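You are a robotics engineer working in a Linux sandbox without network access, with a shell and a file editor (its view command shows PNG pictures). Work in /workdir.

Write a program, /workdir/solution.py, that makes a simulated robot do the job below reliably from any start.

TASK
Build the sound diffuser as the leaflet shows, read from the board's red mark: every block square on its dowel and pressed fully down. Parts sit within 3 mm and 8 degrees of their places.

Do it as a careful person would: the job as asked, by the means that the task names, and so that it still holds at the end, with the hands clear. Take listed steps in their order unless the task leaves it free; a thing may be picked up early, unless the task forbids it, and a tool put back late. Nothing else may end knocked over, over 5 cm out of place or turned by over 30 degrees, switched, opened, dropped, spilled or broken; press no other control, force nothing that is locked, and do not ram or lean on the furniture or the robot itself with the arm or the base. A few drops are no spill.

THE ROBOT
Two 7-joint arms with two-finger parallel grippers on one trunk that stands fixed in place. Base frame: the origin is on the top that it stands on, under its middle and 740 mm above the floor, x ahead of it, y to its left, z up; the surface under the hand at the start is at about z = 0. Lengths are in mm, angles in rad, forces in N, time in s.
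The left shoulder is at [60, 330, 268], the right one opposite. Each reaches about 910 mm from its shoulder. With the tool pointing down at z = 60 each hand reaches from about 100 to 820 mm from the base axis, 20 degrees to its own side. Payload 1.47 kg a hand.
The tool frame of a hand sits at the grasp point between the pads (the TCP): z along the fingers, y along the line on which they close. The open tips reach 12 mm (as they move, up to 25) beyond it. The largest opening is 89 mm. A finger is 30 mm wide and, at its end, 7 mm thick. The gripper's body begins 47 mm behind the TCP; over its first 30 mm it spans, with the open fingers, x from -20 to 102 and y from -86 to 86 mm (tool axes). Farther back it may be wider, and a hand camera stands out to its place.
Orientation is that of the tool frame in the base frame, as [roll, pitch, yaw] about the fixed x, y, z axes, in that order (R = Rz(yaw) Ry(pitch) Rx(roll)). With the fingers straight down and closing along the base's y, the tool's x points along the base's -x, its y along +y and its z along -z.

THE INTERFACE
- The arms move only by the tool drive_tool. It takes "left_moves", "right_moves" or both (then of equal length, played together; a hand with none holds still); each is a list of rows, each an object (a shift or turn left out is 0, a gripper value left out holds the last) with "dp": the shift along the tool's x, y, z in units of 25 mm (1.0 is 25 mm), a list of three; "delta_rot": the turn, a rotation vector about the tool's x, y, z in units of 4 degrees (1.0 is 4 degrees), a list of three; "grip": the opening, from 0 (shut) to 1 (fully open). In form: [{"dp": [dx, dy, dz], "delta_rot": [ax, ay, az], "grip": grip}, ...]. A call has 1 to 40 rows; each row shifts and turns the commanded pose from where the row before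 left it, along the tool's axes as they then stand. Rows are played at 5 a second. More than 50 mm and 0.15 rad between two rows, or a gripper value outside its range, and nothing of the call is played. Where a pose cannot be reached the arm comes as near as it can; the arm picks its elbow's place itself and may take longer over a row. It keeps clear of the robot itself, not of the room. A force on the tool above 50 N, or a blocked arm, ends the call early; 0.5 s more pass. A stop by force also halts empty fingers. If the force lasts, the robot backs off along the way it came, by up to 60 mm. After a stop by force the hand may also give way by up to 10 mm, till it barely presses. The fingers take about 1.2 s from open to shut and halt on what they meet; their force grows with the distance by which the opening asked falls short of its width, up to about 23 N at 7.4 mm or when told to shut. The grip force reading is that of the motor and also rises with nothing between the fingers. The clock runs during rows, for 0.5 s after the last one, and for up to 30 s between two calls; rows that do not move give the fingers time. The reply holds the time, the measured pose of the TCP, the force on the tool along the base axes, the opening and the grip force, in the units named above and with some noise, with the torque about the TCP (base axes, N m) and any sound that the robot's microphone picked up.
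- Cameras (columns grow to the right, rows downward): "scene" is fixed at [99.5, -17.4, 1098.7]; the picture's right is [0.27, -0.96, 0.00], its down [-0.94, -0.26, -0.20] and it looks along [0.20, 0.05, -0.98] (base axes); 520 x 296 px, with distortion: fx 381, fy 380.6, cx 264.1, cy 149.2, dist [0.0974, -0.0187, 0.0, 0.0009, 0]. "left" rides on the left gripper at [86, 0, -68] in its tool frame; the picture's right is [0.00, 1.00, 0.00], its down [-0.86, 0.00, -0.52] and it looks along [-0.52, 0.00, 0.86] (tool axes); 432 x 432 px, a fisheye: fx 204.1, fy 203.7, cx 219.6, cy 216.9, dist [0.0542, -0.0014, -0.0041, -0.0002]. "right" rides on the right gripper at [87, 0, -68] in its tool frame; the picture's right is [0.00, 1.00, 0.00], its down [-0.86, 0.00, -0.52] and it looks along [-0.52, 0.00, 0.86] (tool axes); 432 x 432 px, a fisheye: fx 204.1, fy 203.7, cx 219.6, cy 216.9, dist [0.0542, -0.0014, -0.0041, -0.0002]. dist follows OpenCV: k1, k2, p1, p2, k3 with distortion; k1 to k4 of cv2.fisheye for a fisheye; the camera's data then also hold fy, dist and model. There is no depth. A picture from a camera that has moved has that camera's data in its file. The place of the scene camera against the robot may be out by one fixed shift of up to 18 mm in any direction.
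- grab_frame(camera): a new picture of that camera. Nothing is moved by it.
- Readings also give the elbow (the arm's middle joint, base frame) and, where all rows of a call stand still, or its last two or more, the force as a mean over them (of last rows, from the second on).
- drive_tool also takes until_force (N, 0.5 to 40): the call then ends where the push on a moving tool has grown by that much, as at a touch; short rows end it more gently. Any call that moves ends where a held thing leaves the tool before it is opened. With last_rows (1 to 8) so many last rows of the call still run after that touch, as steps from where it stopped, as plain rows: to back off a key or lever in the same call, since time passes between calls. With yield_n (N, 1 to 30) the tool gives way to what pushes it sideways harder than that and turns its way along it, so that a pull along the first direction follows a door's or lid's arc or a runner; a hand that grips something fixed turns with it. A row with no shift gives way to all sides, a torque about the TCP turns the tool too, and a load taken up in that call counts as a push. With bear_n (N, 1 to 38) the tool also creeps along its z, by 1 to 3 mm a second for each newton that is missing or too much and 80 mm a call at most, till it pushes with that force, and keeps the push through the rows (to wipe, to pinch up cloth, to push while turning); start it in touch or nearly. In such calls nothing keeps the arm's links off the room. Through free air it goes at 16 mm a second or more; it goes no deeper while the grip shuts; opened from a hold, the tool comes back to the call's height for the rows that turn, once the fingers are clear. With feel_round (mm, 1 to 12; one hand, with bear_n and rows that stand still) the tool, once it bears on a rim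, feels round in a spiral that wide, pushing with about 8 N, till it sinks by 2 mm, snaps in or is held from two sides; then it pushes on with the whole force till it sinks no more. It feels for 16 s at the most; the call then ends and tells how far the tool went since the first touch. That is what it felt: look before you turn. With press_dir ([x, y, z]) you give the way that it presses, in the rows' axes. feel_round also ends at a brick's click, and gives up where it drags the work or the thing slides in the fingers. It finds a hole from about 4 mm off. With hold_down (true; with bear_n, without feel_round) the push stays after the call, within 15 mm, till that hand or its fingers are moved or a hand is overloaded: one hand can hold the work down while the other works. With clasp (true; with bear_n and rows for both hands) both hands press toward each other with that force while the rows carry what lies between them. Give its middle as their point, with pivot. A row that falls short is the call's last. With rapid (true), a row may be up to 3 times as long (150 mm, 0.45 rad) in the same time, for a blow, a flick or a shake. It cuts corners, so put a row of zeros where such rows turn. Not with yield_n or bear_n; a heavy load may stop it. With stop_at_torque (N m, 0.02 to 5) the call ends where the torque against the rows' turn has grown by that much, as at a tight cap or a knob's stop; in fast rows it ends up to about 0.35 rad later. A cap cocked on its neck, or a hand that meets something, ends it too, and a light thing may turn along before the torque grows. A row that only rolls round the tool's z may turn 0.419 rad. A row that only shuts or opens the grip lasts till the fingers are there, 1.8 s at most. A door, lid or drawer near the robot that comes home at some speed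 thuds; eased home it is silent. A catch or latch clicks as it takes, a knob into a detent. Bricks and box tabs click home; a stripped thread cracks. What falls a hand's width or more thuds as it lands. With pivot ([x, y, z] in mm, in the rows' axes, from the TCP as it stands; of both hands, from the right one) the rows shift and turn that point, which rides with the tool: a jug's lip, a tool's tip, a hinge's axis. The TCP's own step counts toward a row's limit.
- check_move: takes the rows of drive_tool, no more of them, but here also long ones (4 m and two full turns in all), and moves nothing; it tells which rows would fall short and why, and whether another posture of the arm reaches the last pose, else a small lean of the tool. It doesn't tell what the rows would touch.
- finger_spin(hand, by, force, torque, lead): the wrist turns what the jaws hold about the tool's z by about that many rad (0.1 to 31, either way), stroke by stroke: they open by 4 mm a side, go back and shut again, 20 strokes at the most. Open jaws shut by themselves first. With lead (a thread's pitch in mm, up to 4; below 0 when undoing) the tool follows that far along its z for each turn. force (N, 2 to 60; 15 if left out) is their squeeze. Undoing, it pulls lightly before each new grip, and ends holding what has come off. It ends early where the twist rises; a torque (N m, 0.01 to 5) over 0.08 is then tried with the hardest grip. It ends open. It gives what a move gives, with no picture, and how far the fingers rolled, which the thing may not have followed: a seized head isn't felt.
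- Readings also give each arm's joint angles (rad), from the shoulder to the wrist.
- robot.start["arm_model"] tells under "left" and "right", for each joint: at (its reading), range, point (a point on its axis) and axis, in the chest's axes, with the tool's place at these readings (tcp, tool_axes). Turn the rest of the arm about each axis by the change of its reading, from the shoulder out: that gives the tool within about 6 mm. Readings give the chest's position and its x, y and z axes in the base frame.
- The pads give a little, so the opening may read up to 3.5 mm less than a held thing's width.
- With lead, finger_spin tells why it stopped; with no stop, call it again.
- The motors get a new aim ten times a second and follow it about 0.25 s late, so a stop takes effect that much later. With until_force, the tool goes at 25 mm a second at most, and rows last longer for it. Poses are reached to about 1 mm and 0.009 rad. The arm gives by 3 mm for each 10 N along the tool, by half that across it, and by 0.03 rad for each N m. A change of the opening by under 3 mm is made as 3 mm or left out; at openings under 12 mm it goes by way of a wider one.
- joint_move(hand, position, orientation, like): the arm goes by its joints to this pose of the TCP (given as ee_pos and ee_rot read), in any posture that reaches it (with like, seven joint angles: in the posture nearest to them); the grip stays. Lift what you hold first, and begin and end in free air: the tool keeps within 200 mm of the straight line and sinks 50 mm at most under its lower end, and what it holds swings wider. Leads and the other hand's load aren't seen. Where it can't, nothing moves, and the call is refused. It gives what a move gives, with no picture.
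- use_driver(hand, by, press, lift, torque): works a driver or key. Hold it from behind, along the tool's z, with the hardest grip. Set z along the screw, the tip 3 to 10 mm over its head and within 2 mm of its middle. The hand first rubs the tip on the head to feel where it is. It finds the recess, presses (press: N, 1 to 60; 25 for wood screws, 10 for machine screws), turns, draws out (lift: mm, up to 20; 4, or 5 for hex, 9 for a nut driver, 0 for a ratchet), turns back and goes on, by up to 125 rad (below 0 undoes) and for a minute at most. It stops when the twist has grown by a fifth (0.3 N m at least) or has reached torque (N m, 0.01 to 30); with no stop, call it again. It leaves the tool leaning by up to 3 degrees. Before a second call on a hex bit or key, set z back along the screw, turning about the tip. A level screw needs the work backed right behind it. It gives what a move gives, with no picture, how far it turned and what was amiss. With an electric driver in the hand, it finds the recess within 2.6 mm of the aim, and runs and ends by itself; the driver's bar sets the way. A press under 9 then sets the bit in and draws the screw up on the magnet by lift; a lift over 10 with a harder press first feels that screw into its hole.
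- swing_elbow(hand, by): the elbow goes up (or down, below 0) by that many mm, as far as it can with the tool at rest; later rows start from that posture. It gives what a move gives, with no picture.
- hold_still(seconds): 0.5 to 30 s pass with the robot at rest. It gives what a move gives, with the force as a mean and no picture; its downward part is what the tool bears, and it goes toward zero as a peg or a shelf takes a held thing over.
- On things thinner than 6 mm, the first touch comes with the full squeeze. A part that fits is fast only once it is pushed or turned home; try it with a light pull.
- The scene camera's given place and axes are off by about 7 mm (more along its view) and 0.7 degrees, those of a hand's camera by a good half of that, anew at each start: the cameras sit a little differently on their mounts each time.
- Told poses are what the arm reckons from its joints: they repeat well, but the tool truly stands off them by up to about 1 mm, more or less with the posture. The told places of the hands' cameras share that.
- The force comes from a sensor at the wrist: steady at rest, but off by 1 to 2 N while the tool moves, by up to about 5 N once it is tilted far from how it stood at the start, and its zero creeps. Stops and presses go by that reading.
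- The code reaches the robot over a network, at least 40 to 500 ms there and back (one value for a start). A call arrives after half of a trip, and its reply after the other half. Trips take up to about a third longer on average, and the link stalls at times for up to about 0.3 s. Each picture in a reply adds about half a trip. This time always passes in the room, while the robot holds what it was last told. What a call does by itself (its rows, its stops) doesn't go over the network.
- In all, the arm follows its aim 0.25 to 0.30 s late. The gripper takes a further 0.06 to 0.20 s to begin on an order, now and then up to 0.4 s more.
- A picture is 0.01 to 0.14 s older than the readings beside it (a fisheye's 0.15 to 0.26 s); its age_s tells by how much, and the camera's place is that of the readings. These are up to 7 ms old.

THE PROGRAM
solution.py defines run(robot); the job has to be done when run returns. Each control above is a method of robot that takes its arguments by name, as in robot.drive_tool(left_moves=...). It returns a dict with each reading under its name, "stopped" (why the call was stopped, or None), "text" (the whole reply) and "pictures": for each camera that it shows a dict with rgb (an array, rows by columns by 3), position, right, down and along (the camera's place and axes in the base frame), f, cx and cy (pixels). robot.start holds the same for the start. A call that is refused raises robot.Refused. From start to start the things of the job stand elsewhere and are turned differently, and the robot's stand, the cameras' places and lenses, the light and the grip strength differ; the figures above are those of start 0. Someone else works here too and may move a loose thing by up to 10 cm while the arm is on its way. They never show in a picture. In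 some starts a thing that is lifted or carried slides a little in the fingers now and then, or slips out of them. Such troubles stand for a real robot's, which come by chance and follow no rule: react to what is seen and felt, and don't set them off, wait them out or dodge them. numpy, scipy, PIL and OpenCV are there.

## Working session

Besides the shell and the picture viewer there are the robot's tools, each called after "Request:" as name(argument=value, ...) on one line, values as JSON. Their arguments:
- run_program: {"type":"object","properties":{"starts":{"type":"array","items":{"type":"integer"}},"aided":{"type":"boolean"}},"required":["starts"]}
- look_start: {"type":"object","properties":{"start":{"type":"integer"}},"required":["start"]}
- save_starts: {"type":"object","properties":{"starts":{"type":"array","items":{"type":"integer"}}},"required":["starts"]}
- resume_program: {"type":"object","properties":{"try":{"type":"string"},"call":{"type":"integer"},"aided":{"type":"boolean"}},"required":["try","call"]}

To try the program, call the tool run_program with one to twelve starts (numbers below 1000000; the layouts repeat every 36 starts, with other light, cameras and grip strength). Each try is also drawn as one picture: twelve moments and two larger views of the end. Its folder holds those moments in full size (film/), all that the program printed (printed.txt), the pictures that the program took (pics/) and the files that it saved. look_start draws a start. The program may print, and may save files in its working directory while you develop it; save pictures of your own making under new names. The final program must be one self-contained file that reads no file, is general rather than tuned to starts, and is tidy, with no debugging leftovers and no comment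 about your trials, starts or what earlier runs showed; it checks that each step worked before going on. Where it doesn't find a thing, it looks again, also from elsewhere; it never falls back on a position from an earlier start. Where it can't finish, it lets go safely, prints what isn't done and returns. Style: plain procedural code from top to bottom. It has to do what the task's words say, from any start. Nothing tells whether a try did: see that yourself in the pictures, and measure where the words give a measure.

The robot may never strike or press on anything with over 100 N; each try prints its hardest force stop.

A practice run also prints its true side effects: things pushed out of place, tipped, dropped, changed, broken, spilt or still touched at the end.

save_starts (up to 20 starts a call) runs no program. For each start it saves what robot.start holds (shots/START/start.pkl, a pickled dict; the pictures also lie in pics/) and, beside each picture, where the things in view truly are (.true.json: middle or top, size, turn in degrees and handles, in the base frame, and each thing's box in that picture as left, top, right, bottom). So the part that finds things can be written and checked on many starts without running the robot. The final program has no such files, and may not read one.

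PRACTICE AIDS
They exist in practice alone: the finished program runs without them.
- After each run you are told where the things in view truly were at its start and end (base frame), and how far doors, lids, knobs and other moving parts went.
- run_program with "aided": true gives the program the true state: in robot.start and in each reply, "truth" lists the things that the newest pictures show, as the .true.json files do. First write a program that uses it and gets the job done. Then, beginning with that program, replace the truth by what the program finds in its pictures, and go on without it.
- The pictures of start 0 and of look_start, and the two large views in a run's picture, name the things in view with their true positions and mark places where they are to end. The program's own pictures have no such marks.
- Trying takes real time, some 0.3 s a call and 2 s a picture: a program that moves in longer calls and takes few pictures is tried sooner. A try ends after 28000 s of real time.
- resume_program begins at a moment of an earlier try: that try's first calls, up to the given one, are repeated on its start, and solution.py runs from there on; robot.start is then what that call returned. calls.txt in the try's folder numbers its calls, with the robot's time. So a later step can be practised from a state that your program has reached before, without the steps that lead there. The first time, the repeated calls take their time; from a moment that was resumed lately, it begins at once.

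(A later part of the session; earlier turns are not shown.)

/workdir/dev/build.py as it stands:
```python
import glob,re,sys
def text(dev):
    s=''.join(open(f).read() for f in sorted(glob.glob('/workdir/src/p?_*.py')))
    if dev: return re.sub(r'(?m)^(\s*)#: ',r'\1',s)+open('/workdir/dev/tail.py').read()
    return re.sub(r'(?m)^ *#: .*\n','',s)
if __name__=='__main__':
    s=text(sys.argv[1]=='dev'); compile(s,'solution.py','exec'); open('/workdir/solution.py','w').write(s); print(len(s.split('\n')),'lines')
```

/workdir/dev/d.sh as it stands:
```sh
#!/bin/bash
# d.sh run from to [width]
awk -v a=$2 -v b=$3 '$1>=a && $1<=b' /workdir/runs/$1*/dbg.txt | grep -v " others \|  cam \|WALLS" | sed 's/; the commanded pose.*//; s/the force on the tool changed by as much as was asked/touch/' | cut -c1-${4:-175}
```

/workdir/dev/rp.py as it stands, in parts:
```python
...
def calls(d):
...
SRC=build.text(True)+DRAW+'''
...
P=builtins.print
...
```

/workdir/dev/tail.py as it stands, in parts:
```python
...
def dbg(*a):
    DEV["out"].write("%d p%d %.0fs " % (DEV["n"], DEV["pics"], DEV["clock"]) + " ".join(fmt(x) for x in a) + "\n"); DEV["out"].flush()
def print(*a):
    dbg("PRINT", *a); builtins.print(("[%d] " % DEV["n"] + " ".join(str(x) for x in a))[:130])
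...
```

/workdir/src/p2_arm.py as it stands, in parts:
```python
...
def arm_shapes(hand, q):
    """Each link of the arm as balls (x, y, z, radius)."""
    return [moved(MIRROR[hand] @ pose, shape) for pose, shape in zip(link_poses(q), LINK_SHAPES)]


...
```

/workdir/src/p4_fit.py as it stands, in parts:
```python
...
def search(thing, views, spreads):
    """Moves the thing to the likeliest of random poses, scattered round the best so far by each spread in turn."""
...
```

```bash
cd /workdir; sed -i 's/ others \\|  cam \\|WALLS/ others \\|  cam \\|WALLS\\|text: hardest/' dev/d.sh; cat dev/d.sh | tail -1; for r in 94 96 98 101; do echo == $r; grep -E "PRINT|GUESS|FALLEN" runs/022_start$r/dbg.txt | cut -c1-130 | awk '{k=$4" "$5" "$6" "$7" "$8; if (k!=p) print; p=k}' | head -48; done
```

```text
awk -v a=$2 -v b=$3 '$1>=a && $1<=b' /workdir/runs/$1*/dbg.txt | grep -v " others \|  cam \|WALLS\|text: hardest" | sed 's/; the commanded pose.*//; s/the force on the tool changed by as much as was asked/touch/' | cut -c1-${4:-175}
== 94
79 p19 143s PRINT note: dropped on purpose 1
81 p20 145s PRINT Setback: the beige block slipped from the fingers
127 p34 228s GUESS beige [327.48 153.26 18.93] [0.98 -0.17 0.01] 0.38
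127 p34 228s FALLEN 4 [326.70 153.42 19.02] [0.98 -0.18 -0.00] 0.31 0.15 0.90 [-0.30 -0.58 0.02]
127 p34 228s FALLEN 4 [326.68 153.43 19.02] [0.98 -0.18 -0.00] 0.31 0.15 0.89 [-0.32 -0.57 0.02]
151 p40 271s GUESS beige [198.55 200.12 17.10] [-0.01 -0.07 1.00] 0.27
151 p40 271s FALLEN 6 [198.02 200.04 15.57] [0.00 0.00 -1.00] 0.37 0.03 0.15 [-0.98 0.04 0.57]
151 p40 271s FALLEN 6 [198.02 199.98 15.54] [-0.00 -0.00 1.00] 0.37 0.15 0.03 [-0.98 -0.02 0.54]
151 p40 271s GUESS beige [72.05 -443.19 88.68] [-0.53 -0.00 0.85] 0.07
151 p40 271s FALLEN 0 [50.25 -435.32 81.55] [-0.92 0.40 -0.00] 0.05 -0.01 0.15 None
151 p40 271s FALLEN 0 [71.49 -444.16 88.31] [-0.53 -0.00 0.85] 0.04 0.15 0.04 None
171 p46 309s GUESS beige [143.57 74.22 129.19] [0.06 0.56 -0.82] 0.05
171 p46 309s FALLEN 6 [161.26 88.92 148.03] [-0.08 -0.10 0.99] 0.03 0.15 0.01 None
171 p46 309s FALLEN 6 [142.74 74.22 128.95] [0.03 0.56 -0.83] 0.00 -0.07 0.15 None
193 p52 352s GUESS beige [206.60 171.94 125.19] [-0.05 -0.99 -0.13] 0.02
193 p52 352s FALLEN 6 [198.21 153.16 143.86] [-0.99 0.13 0.11] 0.03 0.00 -0.10 None
193 p52 352s FALLEN 6 [207.15 172.02 123.81] [-0.04 -0.99 -0.17] 0.00 -0.01 -0.01 None
201 p54 374s GUESS grey [20.72 -93.63 51.65] [-0.00 0.00 1.00] 0.42
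201 p54 374s FALLEN 2 [18.56 -93.51 51.80] [-0.00 -0.00 1.00] 0.40 0.15 0.00 None
201 p54 374s FALLEN 2 [19.17 -93.42 52.53] [-0.00 -0.00 1.00] 0.38 0.15 0.00 None
333 p75 646s PRINT Setback: no block that is due can be taken
382 p87 732s PRINT note: dropped on purpose 4
384 p88 733s PRINT Setback: the beige block slipped from the fingers
429 p102 814s GUESS beige [241.22 -27.84 37.05] [0.01 0.00 1.00] 0.48
429 p102 814s FALLEN 4 [240.32 -28.20 37.77] [-0.00 -0.01 1.00] 0.63 0.15 -0.01 [-0.68 -0.20 0.77]
429 p102 814s FALLEN 4 [240.33 -28.19 37.77] [-0.00 -0.01 1.00] 0.63 0.15 -0.01 [-0.67 -0.19 0.77]
523 p119 998s PRINT note: dropped on purpose 7
525 p120 999s PRINT Setback: the teal block slipped from the fingers
570 p134 1078s GUESS teal [343.96 -201.92 18.15] [-0.79 -0.61 -0.00] 0.45
570 p134 1078s FALLEN 4 [343.90 -201.74 19.03] [-0.80 -0.61 0.00] 0.64 -0.01 0.15 [-0.10 0.26 0.03]
570 p134 1078s FALLEN 4 [343.90 -201.74 19.02] [-0.80 -0.61 0.00] 0.64 -0.01 0.15 [-0.10 0.26 0.02]
583 p136 1114s PRINT Setback: the right arm stopped on its way: stopped (right hand): the arm was blocked (forearm on something ou
630 p150 1198s GUESS teal [343.98 -201.79 17.75] [0.79 0.61 -0.00] 0.55
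630 p150 1198s FALLEN 4 [343.66 -201.68 18.72] [-0.80 -0.61 -0.00] 0.64 -0.03 0.15 [-0.34 0.32 -0.28]
630 p150 1198s FALLEN 4 [343.65 -201.68 18.73] [0.80 0.61 0.00] 0.64 0.15 -0.04 [-0.35 0.32 -0.27]
637 p152 1211s PRINT Setback: the teal block isn't where it was
684 p166 1297s GUESS teal [344.18 -201.69 18.00] [0.79 0.61 0.00] 0.57
684 p166 1297s FALLEN 4 [343.48 -201.66 18.97] [0.80 0.61 -0.00] 0.64 0.15 -0.03 [-0.52 0.34 -0.03]
766 p181 1467s PRINT Setback: the left hand stopped on its way up
812 p195 1550s GUESS teal [347.01 -240.86 17.86] [0.48 0.88 -0.00] 0.62
812 p195 1550s FALLEN 4 [346.67 -241.28 18.93] [-0.47 -0.88 0.01] 0.67 1.21 -0.02 [0.67 0.72 -0.07]
812 p195 1550s FALLEN 4 [346.66 -241.28 18.93] [0.47 0.88 -0.01] 0.67 -0.02 1.21 [0.66 0.72 -0.07]
822 p197 1579s GUESS grey [20.17 -93.00 50.90] [-0.01 0.00 1.00] 0.45
822 p197 1579s FALLEN 2 [19.51 -94.09 53.48] [0.01 0.01 1.00] 0.44 0.15 -0.01 None
822 p197 1579s FALLEN 2 [19.21 -93.19 52.76] [0.00 -0.00 1.00] 0.45 0.15 -0.00 None
925 p213 1788s PRINT note: dropped on purpose 10
927 p214 1789s PRINT Setback: the brown block slipped from the fingers
972 p228 1871s GUESS brown [304.77 279.99 18.36] [-0.61 0.79 0.02] 0.27
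== 96
81 p19 125s PRINT note: dropped on purpose 1
83 p20 126s PRINT Setback: the beige block slipped from the fingers
130 p34 198s GUESS beige [248.16 -85.06 18.12] [-0.92 -0.40 0.00] 0.34
130 p34 198s FALLEN 4 [246.68 -83.22 18.32] [0.91 0.41 -0.01] 0.41 0.03 0.36 [-2.32 1.78 -0.68]
130 p34 198s FALLEN 4 [246.69 -83.30 18.28] [-0.91 -0.40 0.01] 0.39 0.36 0.03 [-2.31 1.70 -0.72]
166 p41 259s PRINT Setback: a brown block isn't where it was
211 p55 328s GUESS beige [248.63 -85.43 17.94] [0.92 0.39 0.01] 0.35
211 p55 328s FALLEN 4 [246.83 -83.16 18.07] [0.91 0.41 -0.00] 0.42 -0.00 0.36 [-2.17 1.84 -0.93]
211 p55 328s FALLEN 4 [246.83 -83.22 18.01] [0.91 0.41 -0.00] 0.42 -0.00 0.35 [-2.17 1.78 -0.99]
291 p70 478s PRINT Setback: the beige block isn't where it was
339 p84 551s GUESS beige [248.30 -84.90 18.10] [0.91 0.41 -0.00] 0.35
339 p84 551s FALLEN 4 [246.75 -83.32 18.23] [0.91 0.40 -0.01] 0.37 0.02 0.56 [-2.25 1.68 -0.77]
339 p84 551s FALLEN 4 [246.77 -83.38 18.21] [0.91 0.40 -0.01] 0.37 0.02 0.56 [-2.23 1.62 -0.79]
353 p86 577s PRINT note: dropped on purpose 4
355 p87 578s PRINT Setback: the grey block slipped from the fingers
402 p101 650s GUESS beige [247.62 -85.84 17.48] [0.91 0.41 -0.03] 0.35
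402 p101 650s FALLEN 4 [246.66 -83.40 18.31] [0.91 0.41 -0.01] 0.40 0.02 0.38 [-2.34 1.60 -0.69]
402 p101 650s FALLEN 4 [246.67 -83.44 18.30] [0.91 0.41 -0.01] 0.39 0.01 0.38 [-2.33 1.56 -0.70]
407 p102 664s GUESS grey [126.35 -404.44 150.78] [0.70 0.54 0.47] 0.06
407 p102 664s FALLEN 1 [130.29 -419.24 172.46] [0.45 -0.05 0.89] 0.04 0.15 -0.49 None
407 p102 664s FALLEN 1 [127.89 -403.08 150.79] [0.70 0.52 0.49] 0.00 0.15 -0.03 None
535 p122 885s PRINT note: dropped on purpose 7
537 p123 886s PRINT Setback: the teal block slipped from the fingers
582 p137 953s GUESS teal [383.09 -273.68 18.02] [0.95 0.32 0.00] 0.58
582 p137 953s FALLEN 4 [383.04 -273.76 18.44] [0.95 0.32 -0.00] 0.72 0.47 -0.06 [0.04 0.24 -0.56]
582 p137 953s FALLEN 4 [383.04 -273.75 18.44] [0.95 0.32 -0.00] 0.72 0.47 -0.06 [0.04 0.25 -0.56]
583 p137 962s GUESS grey [-57.09 -227.60 26.74] [-0.02 1.00 -0.03] 0.12
583 p137 962s FALLEN 0 [-57.06 -227.65 26.78] [-0.02 1.00 -0.03] 0.13 0.15 0.15 None
583 p137 962s FALLEN 0 [-57.07 -227.35 26.77] [-0.02 1.00 -0.03] 0.13 0.15 0.15 None
706 p157 1164s PRINT note: dropped on purpose 10
708 p158 1165s PRINT Setback: the brown block slipped from the fingers
754 p172 1233s GUESS brown [351.25 97.49 83.39] [0.99 -0.13 -0.10] 0.34
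754 p172 1233s FALLEN 4 [351.60 98.25 82.80] [0.99 -0.13 -0.11] 0.34 0.15 0.02 [-2.40 1.25 0.80]
754 p172 1233s FALLEN 4 [351.14 97.91 82.93] [0.98 -0.13 -0.12] 0.32 0.15 0.00 [-2.86 0.91 0.93]
758 p172 1249s PRINT Setback: the right arm stopped on its way: stopped (right hand): the arm was blocked; the commanded pose is n
803 p186 1319s GUESS brown [351.32 97.03 83.31] [0.98 -0.14 -0.11] 0.34
803 p186 1319s FALLEN 4 [351.14 97.72 83.01] [0.98 -0.13 -0.12] 0.34 0.09 0.02 [-2.86 0.72 1.01]
803 p186 1319s FALLEN 4 [351.12 97.62 82.93] [0.98 -0.13 -0.12] 0.35 0.09 0.02 [-2.88 0.62 0.93]
815 p190 1346s GUESS grey [479.75 29.54 30.06] [-0.90 -0.40 0.20] 0.35
815 p190 1346s FALLEN 4 [479.09 29.23 29.47] [0.90 0.39 -0.20] 0.41 0.15 0.37 None
815 p190 1346s FALLEN 4 [479.14 29.13 29.46] [-0.90 -0.39 0.20] 0.41 0.37 0.15 None
832 p193 1386s PRINT Setback: no block that is due can be taken
877 p207 1464s GUESS brown [351.43 96.69 81.98] [0.98 -0.15 -0.10] 0.29
877 p207 1464s FALLEN 4 [351.73 98.05 82.92] [0.99 -0.12 -0.11] 0.33 0.06 0.03 [-2.27 1.05 0.92]
877 p207 1464s FALLEN 4 [351.21 97.37 82.27] [0.98 -0.13 -0.11] 0.33 0.15 0.01 [-2.79 0.37 0.27]
878 p207 1474s GUESS grey [-56.85 -236.26 25.84] [-0.02 1.00 -0.02] 0.15
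878 p207 1474s FALLEN 0 [-56.80 -220.78 25.98] [-0.03 1.00 -0.05] 0.15 0.15 0.15 None
878 p207 1474s FALLEN 0 [-56.90 -236.12 25.82] [-0.02 1.00 -0.03] 0.11 0.15 0.15 None
== 98
81 p19 142s PRINT note: dropped on purpose 1
83 p20 143s PRINT Setback: the beige block slipped from the fingers
130 p34 220s GUESS beige [303.28 264.06 18.17] [-0.97 0.25 0.03] 0.40
130 p34 220s FALLEN 4 [303.96 264.11 18.87] [0.97 -0.25 0.01] 0.37 0.15 0.79 [-0.04 0.11 -0.13]
130 p34 220s FALLEN 4 [303.96 264.11 18.86] [-0.97 0.25 -0.01] 0.37 0.78 0.15 [-0.04 0.11 -0.14]
226 p51 409s PRINT note: dropped on purpose 4
228 p52 411s PRINT Setback: the teal block slipped from the fingers
273 p66 482s GUESS beige [303.95 264.74 18.20] [0.97 -0.25 0.02] 0.28
273 p66 482s FALLEN 4 [303.78 264.09 18.96] [0.97 -0.24 0.00] 0.40 0.15 0.92 [-0.22 0.09 -0.04]
273 p66 482s FALLEN 4 [303.78 264.10 18.96] [0.97 -0.24 0.00] 0.38 0.15 0.92 [-0.22 0.10 -0.04]
441 p92 797s PRINT note: dropped on purpose 7
443 p93 799s PRINT Setback: the teal block slipped from the fingers
489 p107 874s GUESS teal [326.18 356.43 17.44] [0.93 0.37 -0.01] 0.59
489 p107 874s FALLEN 4 [326.55 355.75 18.81] [0.93 0.37 0.00] 0.74 0.33 0.04 [0.55 -0.25 -0.19]
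489 p107 874s FALLEN 4 [326.54 355.75 18.81] [0.93 0.37 0.00] 0.74 0.33 0.04 [0.54 -0.25 -0.19]
501 p111 902s GUESS grey [439.28 164.45 17.56] [0.59 0.81 0.00] 0.51
501 p111 902s FALLEN 4 [439.46 164.38 18.83] [0.59 0.81 -0.00] 0.65 -0.06 -0.01 None
501 p111 902s FALLEN 4 [439.46 164.39 18.82] [0.59 0.81 -0.00] 0.65 -0.06 -0.01 None
640 p134 1166s PRINT note: dropped on purpose 10
642 p135 1167s PRINT Setback: the brown block slipped from the fingers
688 p149 1243s GUESS brown [357.00 46.64 95.49] [-0.96 0.27 -0.01] 0.54
688 p149 1243s FALLEN 4 [357.59 47.03 94.78] [0.96 -0.27 -0.00] 0.59 0.15 0.02 [0.59 0.03 -0.22]
688 p149 1243s FALLEN 4 [357.58 47.03 94.79] [-0.96 0.27 0.00] 0.56 0.02 0.15 [0.58 0.03 -0.21]
700 p153 1271s GUESS grey [439.09 164.21 18.24] [0.59 0.81 0.00] 0.51
700 p153 1271s FALLEN 4 [439.18 164.63 18.70] [-0.59 -0.81 -0.00] 0.67 -0.01 -0.05 None
700 p153 1271s FALLEN 4 [439.17 164.63 18.70] [0.59 0.81 0.00] 0.66 -0.05 -0.01 None
793 p168 1434s PRINT Setback: the right hand stopped on its way up
838 p181 1506s GUESS brown [438.61 -474.06 17.76] [0.41 0.91 -0.02] 0.44
838 p181 1506s FALLEN 3 [438.23 -473.83 18.15] [0.40 0.92 -0.00] 0.46 0.15 0.23 [0.23 -0.83 -0.85]
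838 p181 1506s FALLEN 3 [438.23 -473.83 18.14] [0.40 0.92 -0.00] 0.46 0.15 0.23 [0.23 -0.83 -0.86]
852 p185 1540s GUESS grey [438.95 164.99 18.91] [0.58 0.81 0.02] 0.51
852 p185 1540s FALLEN 4 [439.42 164.67 18.48] [0.59 0.81 0.00] 0.63 0.25 0.01 None
896 p192 1621s PRINT note: dropped on purpose 13
898 p193 1622s PRINT Setback: the brown block slipped from the fingers
947 p207 1706s GUESS brown [154.83 184.63 19.54] [-0.59 0.81 -0.01] 0.61
947 p207 1706s FALLEN 4 [155.12 184.73 18.74] [0.59 -0.81 0.01] 0.71 0.15 -0.05 [0.12 -0.27 -0.26]
947 p207 1706s FALLEN 4 [155.12 184.72 18.75] [-0.59 0.81 -0.01] 0.70 -0.05 0.15 [0.12 -0.28 -0.25]
958 p210 1726s GUESS brown [438.25 -474.24 17.78] [0.39 0.92 -0.01] 0.51
958 p210 1726s FALLEN 3 [438.03 -473.83 18.53] [0.40 0.92 -0.00] 0.50 0.15 0.35 [0.03 -0.83 -0.47]
958 p210 1726s FALLEN 3 [438.04 -473.84 18.49] [0.40 0.92 -0.00] 0.50 0.15 0.35 [0.04 -0.84 -0.51]
971 p214 1757s GUESS grey [438.93 164.62 17.93] [0.59 0.81 -0.00] 0.45
971 p214 1757s FALLEN 4 [439.40 164.57 18.65] [0.59 0.81 -0.00] 0.65 -0.11 -0.02 None
983 p218 1781s GUESS grey [455.27 450.81 67.62] [-0.04 -0.99 -0.11] 0.03
983 p218 1781s FALLEN 4 [443.38 452.26 56.17] [0.00 1.00 0.05] 0.03 -0.02 0.04 None
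983 p218 1781s FALLEN 4 [456.23 451.21 66.91] [-0.03 -0.99 -0.11] 0.01 0.18 0.18 None
994 p220 1803s PRINT Setback: the left hand stopped on its way up
1044 p234 1891s GUESS brown [120.28 167.95 18.68] [0.93 -0.36 -0.01] 0.59
1044 p234 1891s FALLEN 4 [120.78 167.76 18.52] [0.93 -0.36 0.00] 0.73 0.15 0.70 [-0.22 -0.24 -0.48]
== 101
88 p21 147s PRINT note: dropped on purpose 1
90 p22 148s PRINT Setback: the beige block slipped from the fingers
142 p38 232s GUESS brown [488.34 -398.70 39.41] [-0.01 0.00 1.00] 0.28
142 p38 232s FALLEN 4 [487.77 -398.94 40.58] [-0.00 0.00 1.00] 0.45 0.15 -0.01 [-0.23 -0.94 0.58]
142 p38 232s FALLEN 4 [487.79 -398.96 40.58] [-0.00 0.00 1.00] 0.45 0.15 -0.02 [-0.21 -0.96 0.58]
260 p58 463s PRINT note: dropped on purpose 4
262 p59 465s PRINT Setback: the teal block slipped from the fingers
312 p73 552s GUESS brown [-73.00 -156.70 150.46] [-0.74 -0.08 -0.67] 0.35
312 p73 552s FALLEN 2 [-69.61 -170.59 153.90] [0.00 0.27 0.96] 0.01 0.15 -0.00 None
312 p73 552s FALLEN 2 [-72.91 -156.35 150.21] [-0.70 -0.09 -0.71] 0.00 0.09 0.15 None
326 p77 575s GUESS brown [488.18 -398.86 39.21] [0.00 0.01 1.00] 0.26
326 p77 575s FALLEN 4 [487.95 -399.05 40.68] [-0.00 0.00 1.00] 0.47 0.15 -0.02 [-0.05 -1.05 0.68]
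326 p77 575s FALLEN 4 [487.95 -399.03 40.65] [-0.00 0.00 1.00] 0.47 0.15 -0.02 [-0.05 -1.03 0.65]
357 p81 641s PRINT Setback: the beige block isn't where it was
408 p97 727s GUESS beige [483.65 147.35 18.96] [0.02 -1.00 0.01] 0.24
408 p97 727s FALLEN 4 [483.57 147.52 18.59] [-0.02 1.00 -0.01] 0.41 0.39 -0.01 [-0.43 -0.48 -0.41]
408 p97 727s FALLEN 4 [483.56 147.52 18.59] [0.02 -1.00 0.01] 0.41 -0.01 0.39 [-0.44 -0.48 -0.41]
421 p101 752s GUESS brown [488.28 -398.63 40.50] [-0.00 0.00 1.00] 0.17
421 p101 752s FALLEN 4 [487.99 -398.78 40.36] [-0.00 0.00 1.00] 0.36 0.15 -0.01 [-0.01 -0.78 0.36]
421 p101 752s FALLEN 4 [487.99 -398.79 40.36] [-0.00 0.00 1.00] 0.36 0.15 -0.01 [-0.01 -0.79 0.36]
431 p104 776s GUESS grey [137.75 8.81 56.65] [0.04 0.02 1.00] 0.22
431 p104 776s FALLEN 3 [139.95 9.72 53.50] [-0.00 -0.00 1.00] 0.43 0.15 -0.01 None
431 p104 776s FALLEN 3 [139.70 9.62 53.59] [0.01 -0.00 1.00] 0.43 0.15 -0.00 None
555 p124 1002s PRINT note: dropped on purpose 7
557 p125 1003s PRINT Setback: the teal block slipped from the fingers
611 p141 1094s GUESS teal [281.11 115.48 18.97] [0.06 1.00 -0.00] 0.54
611 p141 1094s FALLEN 4 [281.73 116.20 18.59] [0.06 1.00 0.01] 0.56 0.43 0.15 [0.73 0.20 -0.41]
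611 p141 1094s FALLEN 4 [281.74 116.20 18.59] [0.06 1.00 0.01] 0.56 0.42 0.15 [0.74 0.20 -0.41]
756 p164 1361s PRINT note: dropped on purpose 10
758 p165 1362s PRINT Setback: the brown block slipped from the fingers
808 p180 1444s GUESS brown [502.08 -231.41 18.74] [0.18 -0.98 0.00] 0.36
808 p180 1444s FALLEN 3 [502.11 -231.76 18.99] [-0.17 0.99 -0.01] 0.47 0.15 0.00 [0.11 0.24 -0.01]
808 p180 1444s FALLEN 3 [502.39 -231.74 18.88] [0.16 -0.99 0.01] 0.47 0.00 0.15 [0.39 0.26 -0.12]
820 p184 1461s GUESS brown [488.21 -399.02 39.76] [-0.00 0.01 1.00] 0.25
820 p184 1461s FALLEN 4 [487.82 -398.91 40.31] [-0.00 0.00 1.00] 0.42 0.15 -0.01 [-0.18 -0.91 0.31]
914 p201 1628s PRINT note: dropped on purpose 13
916 p202 1629s PRINT Setback: the brown block slipped from the fingers
968 p218 1714s GUESS brown [303.99 20.78 19.23] [-0.98 0.19 -0.01] 0.52
968 p218 1714s FALLEN 4 [304.94 20.81 18.61] [-0.98 0.20 -0.00] 0.63 -0.02 0.12 [0.94 -0.19 -0.39]
968 p218 1714s FALLEN 4 [304.94 20.81 18.62] [-0.98 0.20 -0.01] 0.63 -0.02 0.12 [0.94 -0.19 -0.38]
977 p221 1735s GUESS brown [502.36 -231.22 18.74] [-0.17 0.99 -0.01] 0.44
977 p221 1735s FALLEN 3 [502.24 -231.89 18.81] [-0.17 0.99 -0.00] 0.51 0.60 0.02 [0.24 0.11 -0.19]
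977 p221 1735s FALLEN 3 [502.24 -231.88 18.81] [-0.17 0.99 -0.00] 0.51 0.59 0.02 [0.24 0.12 -0.19]
1166 p250 2082s PRINT note: dropped on purpose 16
1168 p251 2083s PRINT Setback: the grey block slipped from the fingers
1220 p267 2171s GUESS grey [424.24 -133.42 61.53] [-0.72 0.66 0.22] 0.54
1220 p267 2171s FALLEN 4 [424.73 -134.11 60.59] [0.71 -0.67 -0.22] 0.49 0.57 0.10 None
1220 p267 2171s FALLEN 4 [424.68 -134.05 60.65] [-0.71 0.67 0.22] 0.48 0.10 0.57 None
```

```bash
cd /workdir; grep -h FALLEN runs/0[12]*/dbg.txt | python3 -c "
import sys,re
T=[];N=[]
L=[l for l in sys.stdin]
for a,b in zip(L[::2],L[1::2]):
    r=[]
    for l in (a,b):
        m=re.search(r'FALLEN (\d+) \[(.*?)\] \[.*?\] (\S+)',l)
        if m: r.append((float(m[3]),int(m[1]),m[2],'None' not in l))
    if r:
        x=max(r); (T if x[3] else N).append(x)
print(sorted(T)[:12]); print([x[:3] for x in sorted(N) if 0.1<x[0]<0.35])
"; dev/d.sh 022_start96 754 759 200;  dev/d.sh 022_start96 918 925 200; dev/d.sh 022_start94 755 767 200
```

```text
[(0.11, 4, '229.10 250.12 14.82', True), (0.11, 4, '229.12 250.41 14.95', True), (0.26, 4, '65.12 -560.65 15.17', True), (0.3, 3, '545.27 226.31 15.54', True), (0.31, 4, '326.70 153.42 19.02', True), (0.31, 4, '351.27 97.77 82.85', True), (0.32, 3, '163.49 -158.30 19.45', True), (0.32, 4, '351.65 97.87 82.97', True), (0.33, 4, '351.73 98.05 82.92', True), (0.33, 4, '463.13 -340.79 14.77', True), (0.34, 4, '351.60 98.25 82.80', True), (0.35, 3, '569.63 249.33 14.78', True)]
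[(0.12, 1, '14.92 -368.28 53.77'), (0.13, 0, '-57.07 -227.35 26.77'), (0.13, 2, '14.20 324.27 45.12'), (0.13, 2, '17.73 344.93 56.94'), (0.13, 4, '87.58 -238.06 210.03'), (0.15, 0, '-56.80 -220.78 25.98'), (0.17, 0, '-57.74 -232.11 25.09'), (0.19, 0, '5.66 -307.48 145.00'), (0.23, 1, '2.34 317.70 142.55')]
754 p172 1233s GUESS brown [351.25 97.49 83.39] [0.99 -0.13 -0.10] 0.34
754 p172 1233s FALLEN 4 [351.60 98.25 82.80] [0.99 -0.13 -0.11] 0.34 0.15 0.02 [-2.40 1.25 0.80]
754 p172 1233s FALLEN 4 [351.14 97.91 82.93] [0.98 -0.13 -0.12] 0.32 0.15 0.00 [-2.86 0.91 0.93]
755 p172 1243s travel left [269.01 545.21 380.00] [-0.80 -0.58 0.00 2.13 0.00 1.59 0.00] dq 0.03 None
756 p172 1245s travel right [334.44 -406.11 333.27] [0.38 -0.17 -0.34 1.95 -0.33 2.00 -0.09] dq 0.04 None
757 p172 1248s travel right [54.05 -194.89 220.33] [2.01 -0.49 -0.47 2.54 -0.03 1.83 0.24] dq 0.08 None
758 p172 1249s   text: the right upper arm leant on something, up to 75 N | hardest press of base, trunk or arm so far: 71 N | stops so far: 1 | stopped (right hand): the arm was blocked
758 p172 1249s travel right [-81.72 -238.92 272.10] [2.57 -1.16 0.00 2.71 0.00 1.60 -0.08] dq 0.26 stopped (right hand): the arm was blocked
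758 p172 1249s PRINT Setback: the right arm stopped on its way: stopped (right hand): the arm was blocked
920 p220 1545s travel left [363.50 186.44 241.17] [0.44 -0.47 0.00 2.45 0.00 1.16 1.88] dq 0.02 None
922 p221 1546s GUESS brown [351.83 97.20 82.33] [0.99 -0.13 -0.10] 0.32
922 p221 1546s FALLEN 4 [351.65 97.87 82.97] [0.98 -0.13 -0.11] 0.32 0.47 -0.03 [-2.35 0.87 0.97]
922 p221 1546s FALLEN 4 [351.44 97.67 82.77] [0.98 -0.13 -0.11] 0.32 0.10 -0.04 [-2.56 0.67 0.77]
923 p221 1555s travel left [269.01 545.21 380.00] [-0.80 -0.58 0.00 2.13 0.00 1.59 0.00] dq 0.03 None
924 p221 1559s   text: the right upper arm leant on something, up to 125 N | hardest press of base, trunk or arm so far: 86 N | stops so far: 2 | stopped (right hand): the arm was blocked (upper arm o
924 p221 1559s travel right [47.49 -375.78 499.16] [-0.65 -1.80 -0.12 2.23 -0.07 1.81 -0.16] dq 1.85 stopped (right hand): the arm was blocked (upper arm on something outside)
924 p221 1559s PRINT Setback: the right arm stopped on its way: stopped (right hand): the arm was blocked (upper arm on something outside)
755 p179 1441s move left [274.50 220.00 170.89] err [-0.80 0.30 0.61] [0.00 -0.11 -0.00] F (-1.60 -0.10 -0.10) False
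755 p179 1441s PLAN teal [343.48 -201.66 18.97] left 32.14 [0.00 18.10 33.08] cost 8.84 to None [350.00 325.00 27.50]
756 p179 1450s travel left [369.40 -181.02 175.56] [0.80 0.50 0.04 1.58 0.59 1.17 -1.92] dq 0.06 None
757 p179 1450s   text: every row is in reach
759 p180 1452s refit teal [343.20 -202.40] d [-0.28 -0.74] -0.00 support 1.00 40 true [0.73 0.16 0.49]
760 p180 1457s move left [369.27 -181.96 72.00] err [-0.37 -0.34 -0.40] [-0.10 -0.14 -0.03] F (-1.50 -0.40 -0.20) False
762 p181 1458s refit teal [343.11 -201.88] d [-0.09 0.52] 0.00 support 1.00 40 true [0.52 0.64 0.35]
763 p181 1461s move left [369.42 -181.75 37.00] err [-0.02 -0.25 -0.10] [0.14 0.19 0.41] F (-1.40 -0.40 -0.30) False
764 p181 1463s closed 36.80 (-1.30 -0.40 -0.10)
765 p181 1465s move left [369.60 -182.00 44.10] err [0.50 0.00 -0.40] [0.07 -0.09 0.00] F (-1.60 -0.30 -0.50) False
765 p181 1465s PULL 0.40 0.20
766 p181 1467s move left [370.10 -182.00 186.70] err [-0.10 0.10 -14.10] [-0.08 -0.06 0.06] F (-1.50 -0.10 -0.20) True
766 p181 1467s PRINT Setback: the left hand stopped on its way up
```

```bash
cd /workdir; cat > dev/q20.py <<'E'
import glob,re,numpy as np
np.set_printoptions(precision=2,suppress=True,linewidth=200)
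R=[]
for f in sorted(glob.glob('/workdir/runs/0[12]*/dbg.txt')):
    prev={}
    for l in open(f):
        m=re.match(r'(\d+) .* travel (\w+) \[(.*?)\] \[(.*?)\] dq (\S+) (\w+)',l)
        if m:
            q=np.array(m[4].split(),float); R.append((f.split('/')[3],int(m[1]),m[2],np.array(m[3].split(),float),q,float(m[5]),m[6],prev.get(m[2]))); prev[m[2]]=q
print(len(R))
for r in R:
    if (r[5]>0.2 or r[6]!='None') and r[0]>'016': print(r[0],r[1],r[2][0],r[3].round(),r[4],r[5],r[6])
Q=np.array([r[4] for r in R if '018'<r[0]<'022'])
print(len(Q)); print(np.percentile(Q,[0,0.1,1,99,99.9,100],axis=0))
E
python3 dev/q20.py
```

```text
5564
016_start41 35 r [241.  -6. 420.] [ 1.73 -1.38 -0.76  2.87  0.93  0.18  0.49] 0.57 None
016_start41 120 r [ 272. -181.  356.] [ 0.78 -1.57 -0.76  2.92  0.18  0.98 -1.15] 0.4 None
016_start41 121 r [ 422. -321.  434.] [ 0.72 -1.47 -0.78  2.89  0.91  0.15 -0.79] 0.67 None
016_start42 64 r [ 407. -471.  417.] [ 0.25 -1.33 -0.69  2.88  0.92  0.14  0.52] 0.49 None
018_start55 965 r [318. -95. 257.] [0.39 0.44 0.02 1.65 0.47 2.18 0.44] 1.21 stopped
018_start59 381 l [195. -94. 171.] [ 1.26 -0.01 -0.    2.23 -0.    0.93  1.15] 0.35 None
020_start38 208 r [270.  54. 171.] [ 1.07 -0.03  0.    2.25  0.    0.92 -0.05] 0.26 None
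020_start48 61 l [384. 694. 235.] [-0.84  0.05  0.    1.96 -0.    1.13  2.3 ] 0.22 None
020_start55 328 l [406. -86. 403.] [ 1.09 -0.33 -0.2   2.3   0.8   0.27 -1.15] 0.16 stopped
020_start63 142 l [513. 246. 227.] [ 0.18 -0.03 -0.    2.07  0.    1.09  1.35] 0.22 None
020_start63 431 r [ 301. -307.  320.] [ 0.1  -0.82  0.    2.44 -0.    1.52  2.45] 0.94 stopped
020_start63 821 r [ 502. -397.  171.] [-0.15 -0.01 -0.    2.22 -0.    0.93 -1.51] 0.44 None
021_start81 104 r [ 121. -315.  632.] [-2.19 -1.52  0.19  1.72 -0.11  1.88  0.09] 1.42 None
021_start81 108 r [  60. -265.  640.] [-2.04 -1.69 -0.3   1.9   0.33  1.69 -0.89] 2.12 None
021_start81 427 r [173. 100. 171.] [ 1.31 -0.02 -0.    2.23 -0.    0.93  0.56] 0.21 None
021_start81 654 l [359.   2. 262.] [0.67 0.04 0.12 1.87 0.09 1.42 0.45] 0.25 None
021_start82 219 r [ 499. -273.  171.] [ 0.13 -0.02  0.    2.24  0.    0.92  0.23] 0.35 None
021_start90 44 l [501. 179. 207.] [ 0.33  0.01  0.    2.09 -0.    1.04 -1.99] 0.21 None
021_start92 691 r [ 176. -240.  262.] [ 0.5  -1.06 -0.01  2.68  0.09  1.7   0.52] 0.78 stopped
022_start101 416 r [ 505. -487.  220.] [-0.34  0.02  0.    2.05 -0.    1.08  1.05] 0.21 None
022_start101 972 r [ 518. -320.  209.] [ 0.02 -0.02 -0.    2.12 -0.    1.04  1.42] 0.27 None
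022_start101 1561 l [  8. 437. 516.] [-1.88 -1.51 -0.12  2.27  0.05  1.6   0.56] 3.25 None
022_start101 1699 l [546. 352. 220.] [-0.05  0.06  0.    1.99  0.    1.09 -0.04] 0.23 None
022_start94 145 l [226. 214. 401.] [ 0.97 -1.77 -0.52  2.75 -0.07  1.26  0.36] 0.67 None
022_start94 582 r [106. -57. 497.] [ 2.6  -1.41 -0.13  2.53 -1.14  1.57 -1.32] 2.54 None
022_start94 583 r [ -38. -178.  226.] [ 2.5  -1.18 -0.25  2.83 -0.23  1.48 -1.68] 1.95 stopped
022_start94 1187 l [325. 262. 177.] [ 0.   -0.03  0.36  2.25 -0.11  1.59 -1.15] 0.21 None
022_start94 1188 l [325. 263. 177.] [-0.06  0.03  0.41  2.2  -0.11  1.64 -1.29] 0.27 None
022_start94 1270 l [513.   9. 210.] [ 0.38  0.03  0.24  2.29  1.46  0.29 -0.15] 0.24 None
022_start94 1296 l [240. -66. 234.] [ 1.14 -0.12  0.    2.15  0.    1.11  1.15] 0.39 stopped
022_start94 1358 r [ 77.  61. 613.] [ 2.06 -0.96 -0.38  2.26 -0.15  0.55 -0.5 ] 0.5 None
022_start94 1359 r [  30. -203.  288.] [ 2.59 -1.42 -0.3   2.67 -0.31  1.87 -0.83] 1.01 stopped
022_start96 334 l [ 189. -111.  209.] [ 1.29 -0.01 -0.    2.11 -0.    1.04 -1.44] 0.26 None
022_start96 532 l [403.  23. 209.] [ 0.73 -0.01  0.    2.11  0.    1.04  0.73] 0.38 None
022_start96 758 r [ -82. -239.  272.] [ 2.57 -1.16  0.    2.71  0.    1.6  -0.08] 0.26 stopped
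022_start96 924 r [  47. -376.  499.] [-0.65 -1.8  -0.12  2.23 -0.07  1.81 -0.16] 1.85 stopped
022_start96 983 l [481. 544. 233.] [-0.47  0.01  0.    2.02 -0.    1.12 -0.85] 0.21 None
022_start97 50 r [  54. -458.  343.] [-1.98 -1.61  0.44  2.63  0.04  1.74  0.11] 0.32 None
022_start97 363 r [ 176. -665.  175.] [-1.28 -0.06 -0.01  2.24  0.08  1.29  0.2 ] 0.25 None
022_start97 783 r [ 456. -285.  177.] [-0.24  0.03  0.35  2.13  0.01  1.25 -0.34] 0.26 None
022_start98 335 l [444. 306. 210.] [ 1.39  0.03 -0.69  2.96  1.11 -1.09  0.38] 0.23 None
022_start98 409 l [329. -41. 209.] [ 0.94 -0.02  0.    2.12  0.    1.04  0.94] 0.47 None
022_start98 1961 r [ 545. -113.  317.] [ 0.52  0.01 -0.08  1.83 -0.04  1.09  0.89] 0.24 None
022_start98 1962 r [557. -56. 372.] [ 0.64 -0.02 -0.1   1.81 -0.14  0.93  0.95] 0.31 None
2669
[[-2.59 -1.69 -1.9   0.8  -0.79 -1.35 -2.7 ]
 [-1.86 -1.52 -1.86  0.93 -0.69 -1.32 -2.69]
 [-1.01 -1.17 -0.76  1.15 -0.37 -0.05 -2.57]
 [ 1.46  0.77  0.52  2.89  1.37  1.87  2.47]
 [ 2.16  0.96  1.21  2.93  2.65  2.37  2.69]
 [ 2.41  1.63  1.43  2.94  2.82  2.43  2.7 ]]
```

```bash
cd /workdir; dev/d.sh 021_start81 96 112 170; echo; dev/d.sh 022_start101 1558 1563 170; echo; dev/d.sh 022_start94 142 147 170; grep -h "stopped on its way" runs/02[01]*/dbg.txt | cut -c1-200
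```

```text
96 p29 168s travel left [139.86 -89.30 278.69] [1.38 -0.17 0.00 2.08 0.00 1.23 -0.15] dq 0.04 None
98 p30 169s GUESS beige [137.51 -24.35 157.39] [-0.03 0.96 0.26] 0.06
98 p30 169s FALLEN 3 [131.98 -27.26 135.97] [0.75 -0.18 -0.64] 0.02 -0.02 0.15 None
98 p30 169s FALLEN 3 [137.43 -24.52 157.19] [-0.05 0.96 0.27] 0.01 -0.09 -0.08 None
99 p30 172s travel left [106.87 233.12 267.92] [1.12 -1.44 0.00 2.77 0.00 1.81 0.19] dq 0.04 None
101 p31 174s GUESS beige [67.97 285.20 135.83] [0.60 -0.80 0.01] 0.06
101 p31 174s FALLEN 1 [67.97 285.20 135.83] [0.00 0.00 1.00] 0.00 0.15 0.15 None
101 p31 174s FALLEN 1 [67.97 285.20 135.83] [0.60 -0.80 0.01] 0.00 0.15 0.15 None
102 p31 177s travel left [269.01 545.21 380.00] [-0.80 -0.58 0.00 2.13 0.00 1.59 0.00] dq 0.03 None
103 p31 179s travel right [235.64 -401.77 456.63] [-0.53 -0.92 -0.05 2.10 0.15 1.85 0.23] dq 0.02 None
104 p31 181s travel right [120.55 -314.99 631.76] [-2.19 -1.52 0.19 1.72 -0.11 1.88 0.09] dq 1.42 None
105 p31 184s travel right [-49.15 -396.65 213.39] [-2.59 -1.44 0.00 2.94 0.00 1.65 0.57] dq 0.05 None
107 p32 186s GUESS beige [15.84 -398.13 26.79] [-0.57 0.01 0.82] 0.05
107 p32 186s FALLEN 1 [14.92 -368.28 53.77] [0.01 -0.16 0.99] 0.12 0.15 0.15 None
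107 p32 186s FALLEN 1 [16.10 -398.66 25.53] [-0.56 0.00 0.83] 0.01 0.15 0.12 None
107 p32 186s PLAN beige [477.51 -325.16 15.00] right 0.00 [0.00 0.00 19.27] cost 0.18 to 1 [390.64 111.71 35.85]
108 p32 192s travel right [60.09 -264.99 640.40] [-2.04 -1.69 -0.30 1.90 0.33 1.69 -0.89] dq 2.12 None
109 p32 195s travel right [252.89 -412.68 525.74] [-1.53 -1.18 0.09 2.09 0.69 1.87 0.11] dq 0.07 None
110 p32 197s travel right [348.74 -213.40 383.93] [-1.01 -0.66 0.48 2.29 1.04 2.04 1.11] dq 0.06 None
111 p32 200s travel right [477.51 -325.16 170.87] [0.01 -0.10 0.00 2.33 0.00 0.92 -0.69] dq 0.03 None
112 p32 200s   text: every row is in reach

1559 p372 2784s GUESS grey [422.94 -131.55 62.58] [0.72 -0.66 -0.20] 0.41
1559 p372 2784s FALLEN 4 [424.24 -133.81 60.70] [0.71 -0.67 -0.22] 0.48 0.39 0.10 None
1559 p372 2784s FALLEN 4 [424.19 -133.72 60.74] [0.71 -0.66 -0.22] 0.48 0.38 0.10 None
1560 p372 2789s   text: head pan, tilt: [-0.358, 1.1]
1560 p372 2789s travel right [269.01 -545.21 380.00] [-0.80 -0.58 0.00 2.13 0.00 1.59 0.00] dq 0.03 None
1561 p372 2794s   text: head pan, tilt: [-0.358, 1.1]
1561 p372 2794s travel left [8.04 437.38 515.79] [-1.88 -1.51 -0.12 2.27 0.05 1.60 0.56] dq 3.25 None
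1562 p372 2800s   text: head pan, tilt: [-0.358, 1.1]
1562 p372 2800s travel left [-70.98 355.77 221.58] [-1.92 -1.67 -0.48 2.85 -0.51 1.93 0.81] dq 0.01 None

142 p37 258s travel left [134.97 213.62 208.55] [1.72 -1.54 -0.42 2.91 -0.43 1.75 -1.72] dq 0.04 None
145 p38 262s travel left [225.65 213.69 400.85] [0.97 -1.77 -0.52 2.75 -0.07 1.26 0.36] dq 0.67 None
146 p38 266s travel left [212.05 263.70 208.55] [0.41 -1.23 0.00 2.91 0.00 1.46 1.77] dq 0.02 None
328 p67 576s PRINT Setback: the left arm stopped on its way: stopped (left hand): the held thing left the tool; the commanded pose is now the measured one
405 p86 716s PRINT Setback: the left hand stopped on its way up
431 p107 895s PRINT Setback: the right arm stopped on its way: stopped (right hand): the held thing left the tool; the commanded pose is now the measured one
888 p194 1827s PRINT Setback: the right hand stopped on its way up
441 p86 895s PRINT Setback: the right hand stopped on its way up
114 p26 191s PRINT Setback: the right hand stopped on its way up
691 p143 1176s PRINT Setback: the right arm stopped on its way: stopped (right hand): the held thing left the tool; the commanded pose is now the measured one
```

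```bash
cd /workdir; grep -l "head pan" runs/*/dbg.txt; grep -m3 -B3 "head pan" runs/022_start101/dbg.txt | cut -c1-170; cat > dev/q21.py <<'E'
import glob,re,numpy as np
np.set_printoptions(precision=2,suppress=True,linewidth=200)
def awk(q): return abs(q[2])+abs(q[4])+np.maximum(np.abs(q[[0,4,6]])-[1.5,1.5,2.1],0)@[1,2,1]
for f in sorted(glob.glob('/workdir/runs/02[012]*/dbg.txt')):
    L=[l for l in open(f) if 'text: h' not in l or 'every row' in l]
    for a,b in zip(L,L[1:]):
        m=re.match(r'(\d+) .* travel (\w+) \[(.*?)\] \[(.*?)\] dq (\S+) (\w+)',a)
        if m and 'every row' in b:
            q=np.array(m[4].split(),float)
            if q[1]<-1.0 or abs(q[0])>1.75: print(f.split('/')[3],m[1],m[2][0],np.array(m[3].split(),float).round(),q,round(awk(q),1))
E
python3 dev/q21.py
```

```text
runs/021_start86/dbg.txt
runs/022_start101/dbg.txt
runs/022_start98/dbg.txt
4 p2 3s WALLS 737.00 -721.00
6 p2 7s   text: head pan, tilt: [-0.358, 1.1]
6 p2 7s travel left [489.02 353.99 360.63] [-0.16 -0.16 0.12 1.83 -0.03 1.47 -1.21] dq 0.03 None
7 p2 9s   text: head pan, tilt: [-0.358, 1.1]
7 p2 9s travel left [269.01 545.21 380.00] [-0.80 -0.58 0.00 2.13 0.00 1.59 0.00] dq 0.04 None
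8 p2 12s   text: head pan, tilt: [-0.358, 1.1]
020_start38 154 r [ 200. -247.  174.] [ 1.25 -1.36 -0.74  2.88 -0.52  1.6   1.33] 1.3
020_start38 288 r [ 204. -448.  174.] [-0.06 -1.02 -0.36  2.89 -0.45  1.43 -0.62] 0.8
020_start41 489 r [  91. -538.  171.] [-1.   -1.04 -0.4   2.92 -0.36  1.24  1.44] 0.8
020_start48 422 l [197. 425. 174.] [-0.13 -1.11 -0.54  2.88 -0.32  1.46  0.89] 0.9
020_start55 281 l [224. 432. 171.] [ 0.46 -1.52 -0.79  2.89 -0.79  1.7   0.49] 1.6
020_start55 308 l [185. 384. 171.] [ 1.09 -1.12 -0.72  2.84  2.49 -1.35 -2.1 ] 5.2
020_start63 603 l [215. 253. 174.] [ 1.1  -1.04 -0.4   2.88 -0.43  1.48 -0.31] 0.8
021_start79 154 r [  83. -191.  174.] [ 2.4  -1.51 -0.77  2.87 -0.61  1.83  0.93] 2.3
021_start82 150 r [ 147. -198.  174.] [ 0.64 -1.01  0.24  2.9   0.23  1.46  0.06] 0.5
021_start82 578 l [ 80. 198. 174.] [ 2.03 -1.23 -0.41  2.94 -0.37  1.63  0.09] 1.3
021_start85 280 l [272. 356. 171.] [ 0.39 -1.05 -0.48  2.9  -0.44  1.27 -0.42] 0.9
021_start87 560 l [143. 233. 174.] [ 1.49 -1.34 -0.55  2.93 -0.4   1.68  0.69] 1.0
021_start88 286 l [195. 316. 171.] [ 1.55 -1.08 -0.71  2.83  2.51 -1.32 -1.38] 5.3
021_start88 574 r [ 193. -280.  174.] [ 0.19 -1.07  0.12  2.93  0.11  1.49 -0.02] 0.2
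021_start89 557 r [ 221. -404.  171.] [ 0.43 -1.49 -0.68  2.94 -0.68  1.64 -1.58] 1.4
021_start89 587 l [137. 205. 174.] [ 1.03 -1.04  0.01  2.92 -0.01  1.47 -0.08] 0.0
021_start90 472 r [ 253. -415.  171.] [ 0.01 -1.03 -0.4   2.92 -0.36  1.24 -2.03] 0.8
022_start94 1056 r [ 119. -173.  174.] [ 0.57 -1.05  0.45  2.87  0.41  1.51  0.06] 0.9
022_start97 1339 l [ 215. -117.  175.] [ 1.77  0.37 -0.55  1.75  0.05  1.39  2.69] 1.5
022_start98 1070 l [ 80. 181. 175.] [ 2.2  -0.56 -0.04  2.79  2.72 -1.04  2.04] 5.9
```

```bash
cd /workdir/dev; cat > q22.py <<'E'
from rp import *
exec(SRC)
for d,k in (('022_start96',758),('022_start96',924),('022_start94',583),('022_start94',1359)):
    C=calls(d)
    for j in (k-1,k):
        r=C[j][2]; P(d,j,np.array(r['right_joint angles']),np.array(r['right_ee_pos']),'elbow',np.array(r['right_elbow']))
    P(r['text'].split('\n')[-3:])
    T={}
    for c in C[:60]:
        for t in (c[2].get('truth') or []) if isinstance(c[2],dict) else []:
            if 'block' not in t['name']: T[t['name']]=(t['centre'],t.get('size'))
    P(T)
E
python3 q22.py; ls ../runs/022_start96 | head
```

```text
022_start96 757 [ 1.93 -0.47 -0.4   2.55 -0.01  1.83  0.21] [  54.1 -195.1  220.1] elbow [ 110.8 -407.   550.9]
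022_start96 758 [ 2.31 -0.91 -0.11  2.64  0.02  1.68 -0.01] [ -43.6 -210.2  251.8] elbow [ 199.1 -472.   488.9]
['hardest press of base, trunk or arm so far: 71 N', 'stops so far: 1', 'stopped (right hand): the arm was blocked; the commanded pose is now the measured one']
{'dowel board': ([343.0, 60.0, 16.0], [220.0, 190.0, 32.0])}
022_start96 923 [-0.41 -0.58  0.    2.13  0.01  1.59 -0.01] [ 336.1 -446.4  380.4] elbow [ -46.9 -283.9  541.9]
022_start96 924 [ 1.21 -0.79  0.36  1.99 -0.23  2.47  1.69] [  65.3 -265.4  465. ] elbow [ -19.1 -484.9  509. ]
['hardest press of base, trunk or arm so far: 86 N', 'stops so far: 2', 'stopped (right hand): the arm was blocked (upper arm on something outside); the commanded pose is now the measured one']
{'dowel board': ([343.0, 60.0, 16.0], [220.0, 190.0, 32.0])}
022_start94 582 [ 0.69 -0.98  0.16  2.14 -2.6  -0.97  0.35] [106.2 -57.8 496.7] elbow [-110.9 -460.   473.8]
022_start94 583 [ 1.02 -0.98  0.11  2.26 -2.09 -0.46 -0.08] [ 33.3  20.9 597.7] elbow [ -56.3 -509.   474.8]
['hardest press of base, trunk or arm so far: 59 N', 'stops so far: 1', 'stopped (right hand): the arm was blocked (forearm on something outside); the commanded pose is now the measured one']
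{'dowel board': ([293.0, 10.0, 16.0], [220.0, 190.0, 32.0])}
022_start94 1358 [ 1.73 -0.87 -0.2   2.25  0.35  0.58 -0.86] [ 77.3  61.  612.9] elbow [ 101.1 -517.9  494.9]
022_start94 1359 [ 1.92 -0.96 -0.23  2.35  0.21  0.86 -0.89] [  0.1  20.2 520. ] elbow [ 142.9 -523.9  478.1]
['hardest press of base, trunk or arm so far: 59 N', 'stops so far: 2', 'stopped (right hand): the arm was blocked (upper arm on something outside); the commanded pose is now the measured one']
{'dowel board': ([293.0, 10.0, 16.0], [220.0, 190.0, 32.0])}
calls.pkl
calls.txt
dbg.txt
film
film.png
pics
printed.txt
solution.py
```

```bash
cd /workdir; grep WALLS runs/022_start96/dbg.txt | awk '{printf "%s:%s,%s ", $1,$5,$6}'; echo; grep WALLS runs/022_start94/dbg.txt | awk '{printf "%s:%s,%s ", $1,$5,$6}'; cd dev; cat > q22.py <<'E'
from rp import *
exec(SRC)
P()
for q in ([ 2.31,-0.91,-0.11,2.64,0.02,1.68,-0.01],[ 1.21,-0.79,0.36,1.99,-0.23,2.47,1.69],[ 1.02,-0.98,0.11,2.26,-2.09,-0.46,-0.08],[ 1.92,-0.96,-0.23,2.35,0.21,0.86,-0.89]):
    L=arm_shapes('right',q)
    P([ (int((l[:,1]-l[:,3]).min()), l[(l[:,1]-l[:,3]).argmin(),[0,2]].round()) for l in L[2:5]], int(min((l[:,0]-l[:,3]).min() for l in L)))
E
python3 q22.py; ls ../runs/022_start96/film
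```

```text
4:733.00,-529.33 37:737.00,-533.00 116:733.00,-529.00 199:733.00,-529.00 325:733.00,-529.00 388:733.00,-529.00 570:733.00,-529.00 742:733.00,-529.00 791:733.00,-529.00 864:733.00,-529.00 910:733.00,-529.00 957:733.00,-529.00 1143:733.00,-529.00 1361:733.00,-529.00 
4:681.00,-586.29 37:681.00,-577.00 114:681.00,-577.00 366:681.00,-577.00 417:681.00,-577.00 558:681.00,-577.00 617:681.00,-577.00 671:681.00,-577.00 800:681.00,-577.00 960:681.00,-577.00 1106:681.00,-577.00 1329:681.00,-577.00 1392:681.00,-577.00 
[(-494, array([166., 391.])), (-518, array([199., 489.])), (-468, array([257., 483.]))] -106
[(-510, array([ 10., 409.])), (-538, array([ 54., 528.])), (-535, array([ 54., 528.]))] -103
[(-519, array([-27., 379.])), (-589, array([  9., 481.])), (-586, array([  9., 482.]))] -102
[(-531, array([116., 383.])), (-569, array([143., 478.])), (-550, array([215., 464.]))] -58
00_0s.png
01_62s.png
02_108s.png
03_225s.png
04_356s.png
05_559s.png
06_773s.png
07_953s.png
08_1175s.png
09_1615s.png
10_1986s.png
11_2347s.png
```

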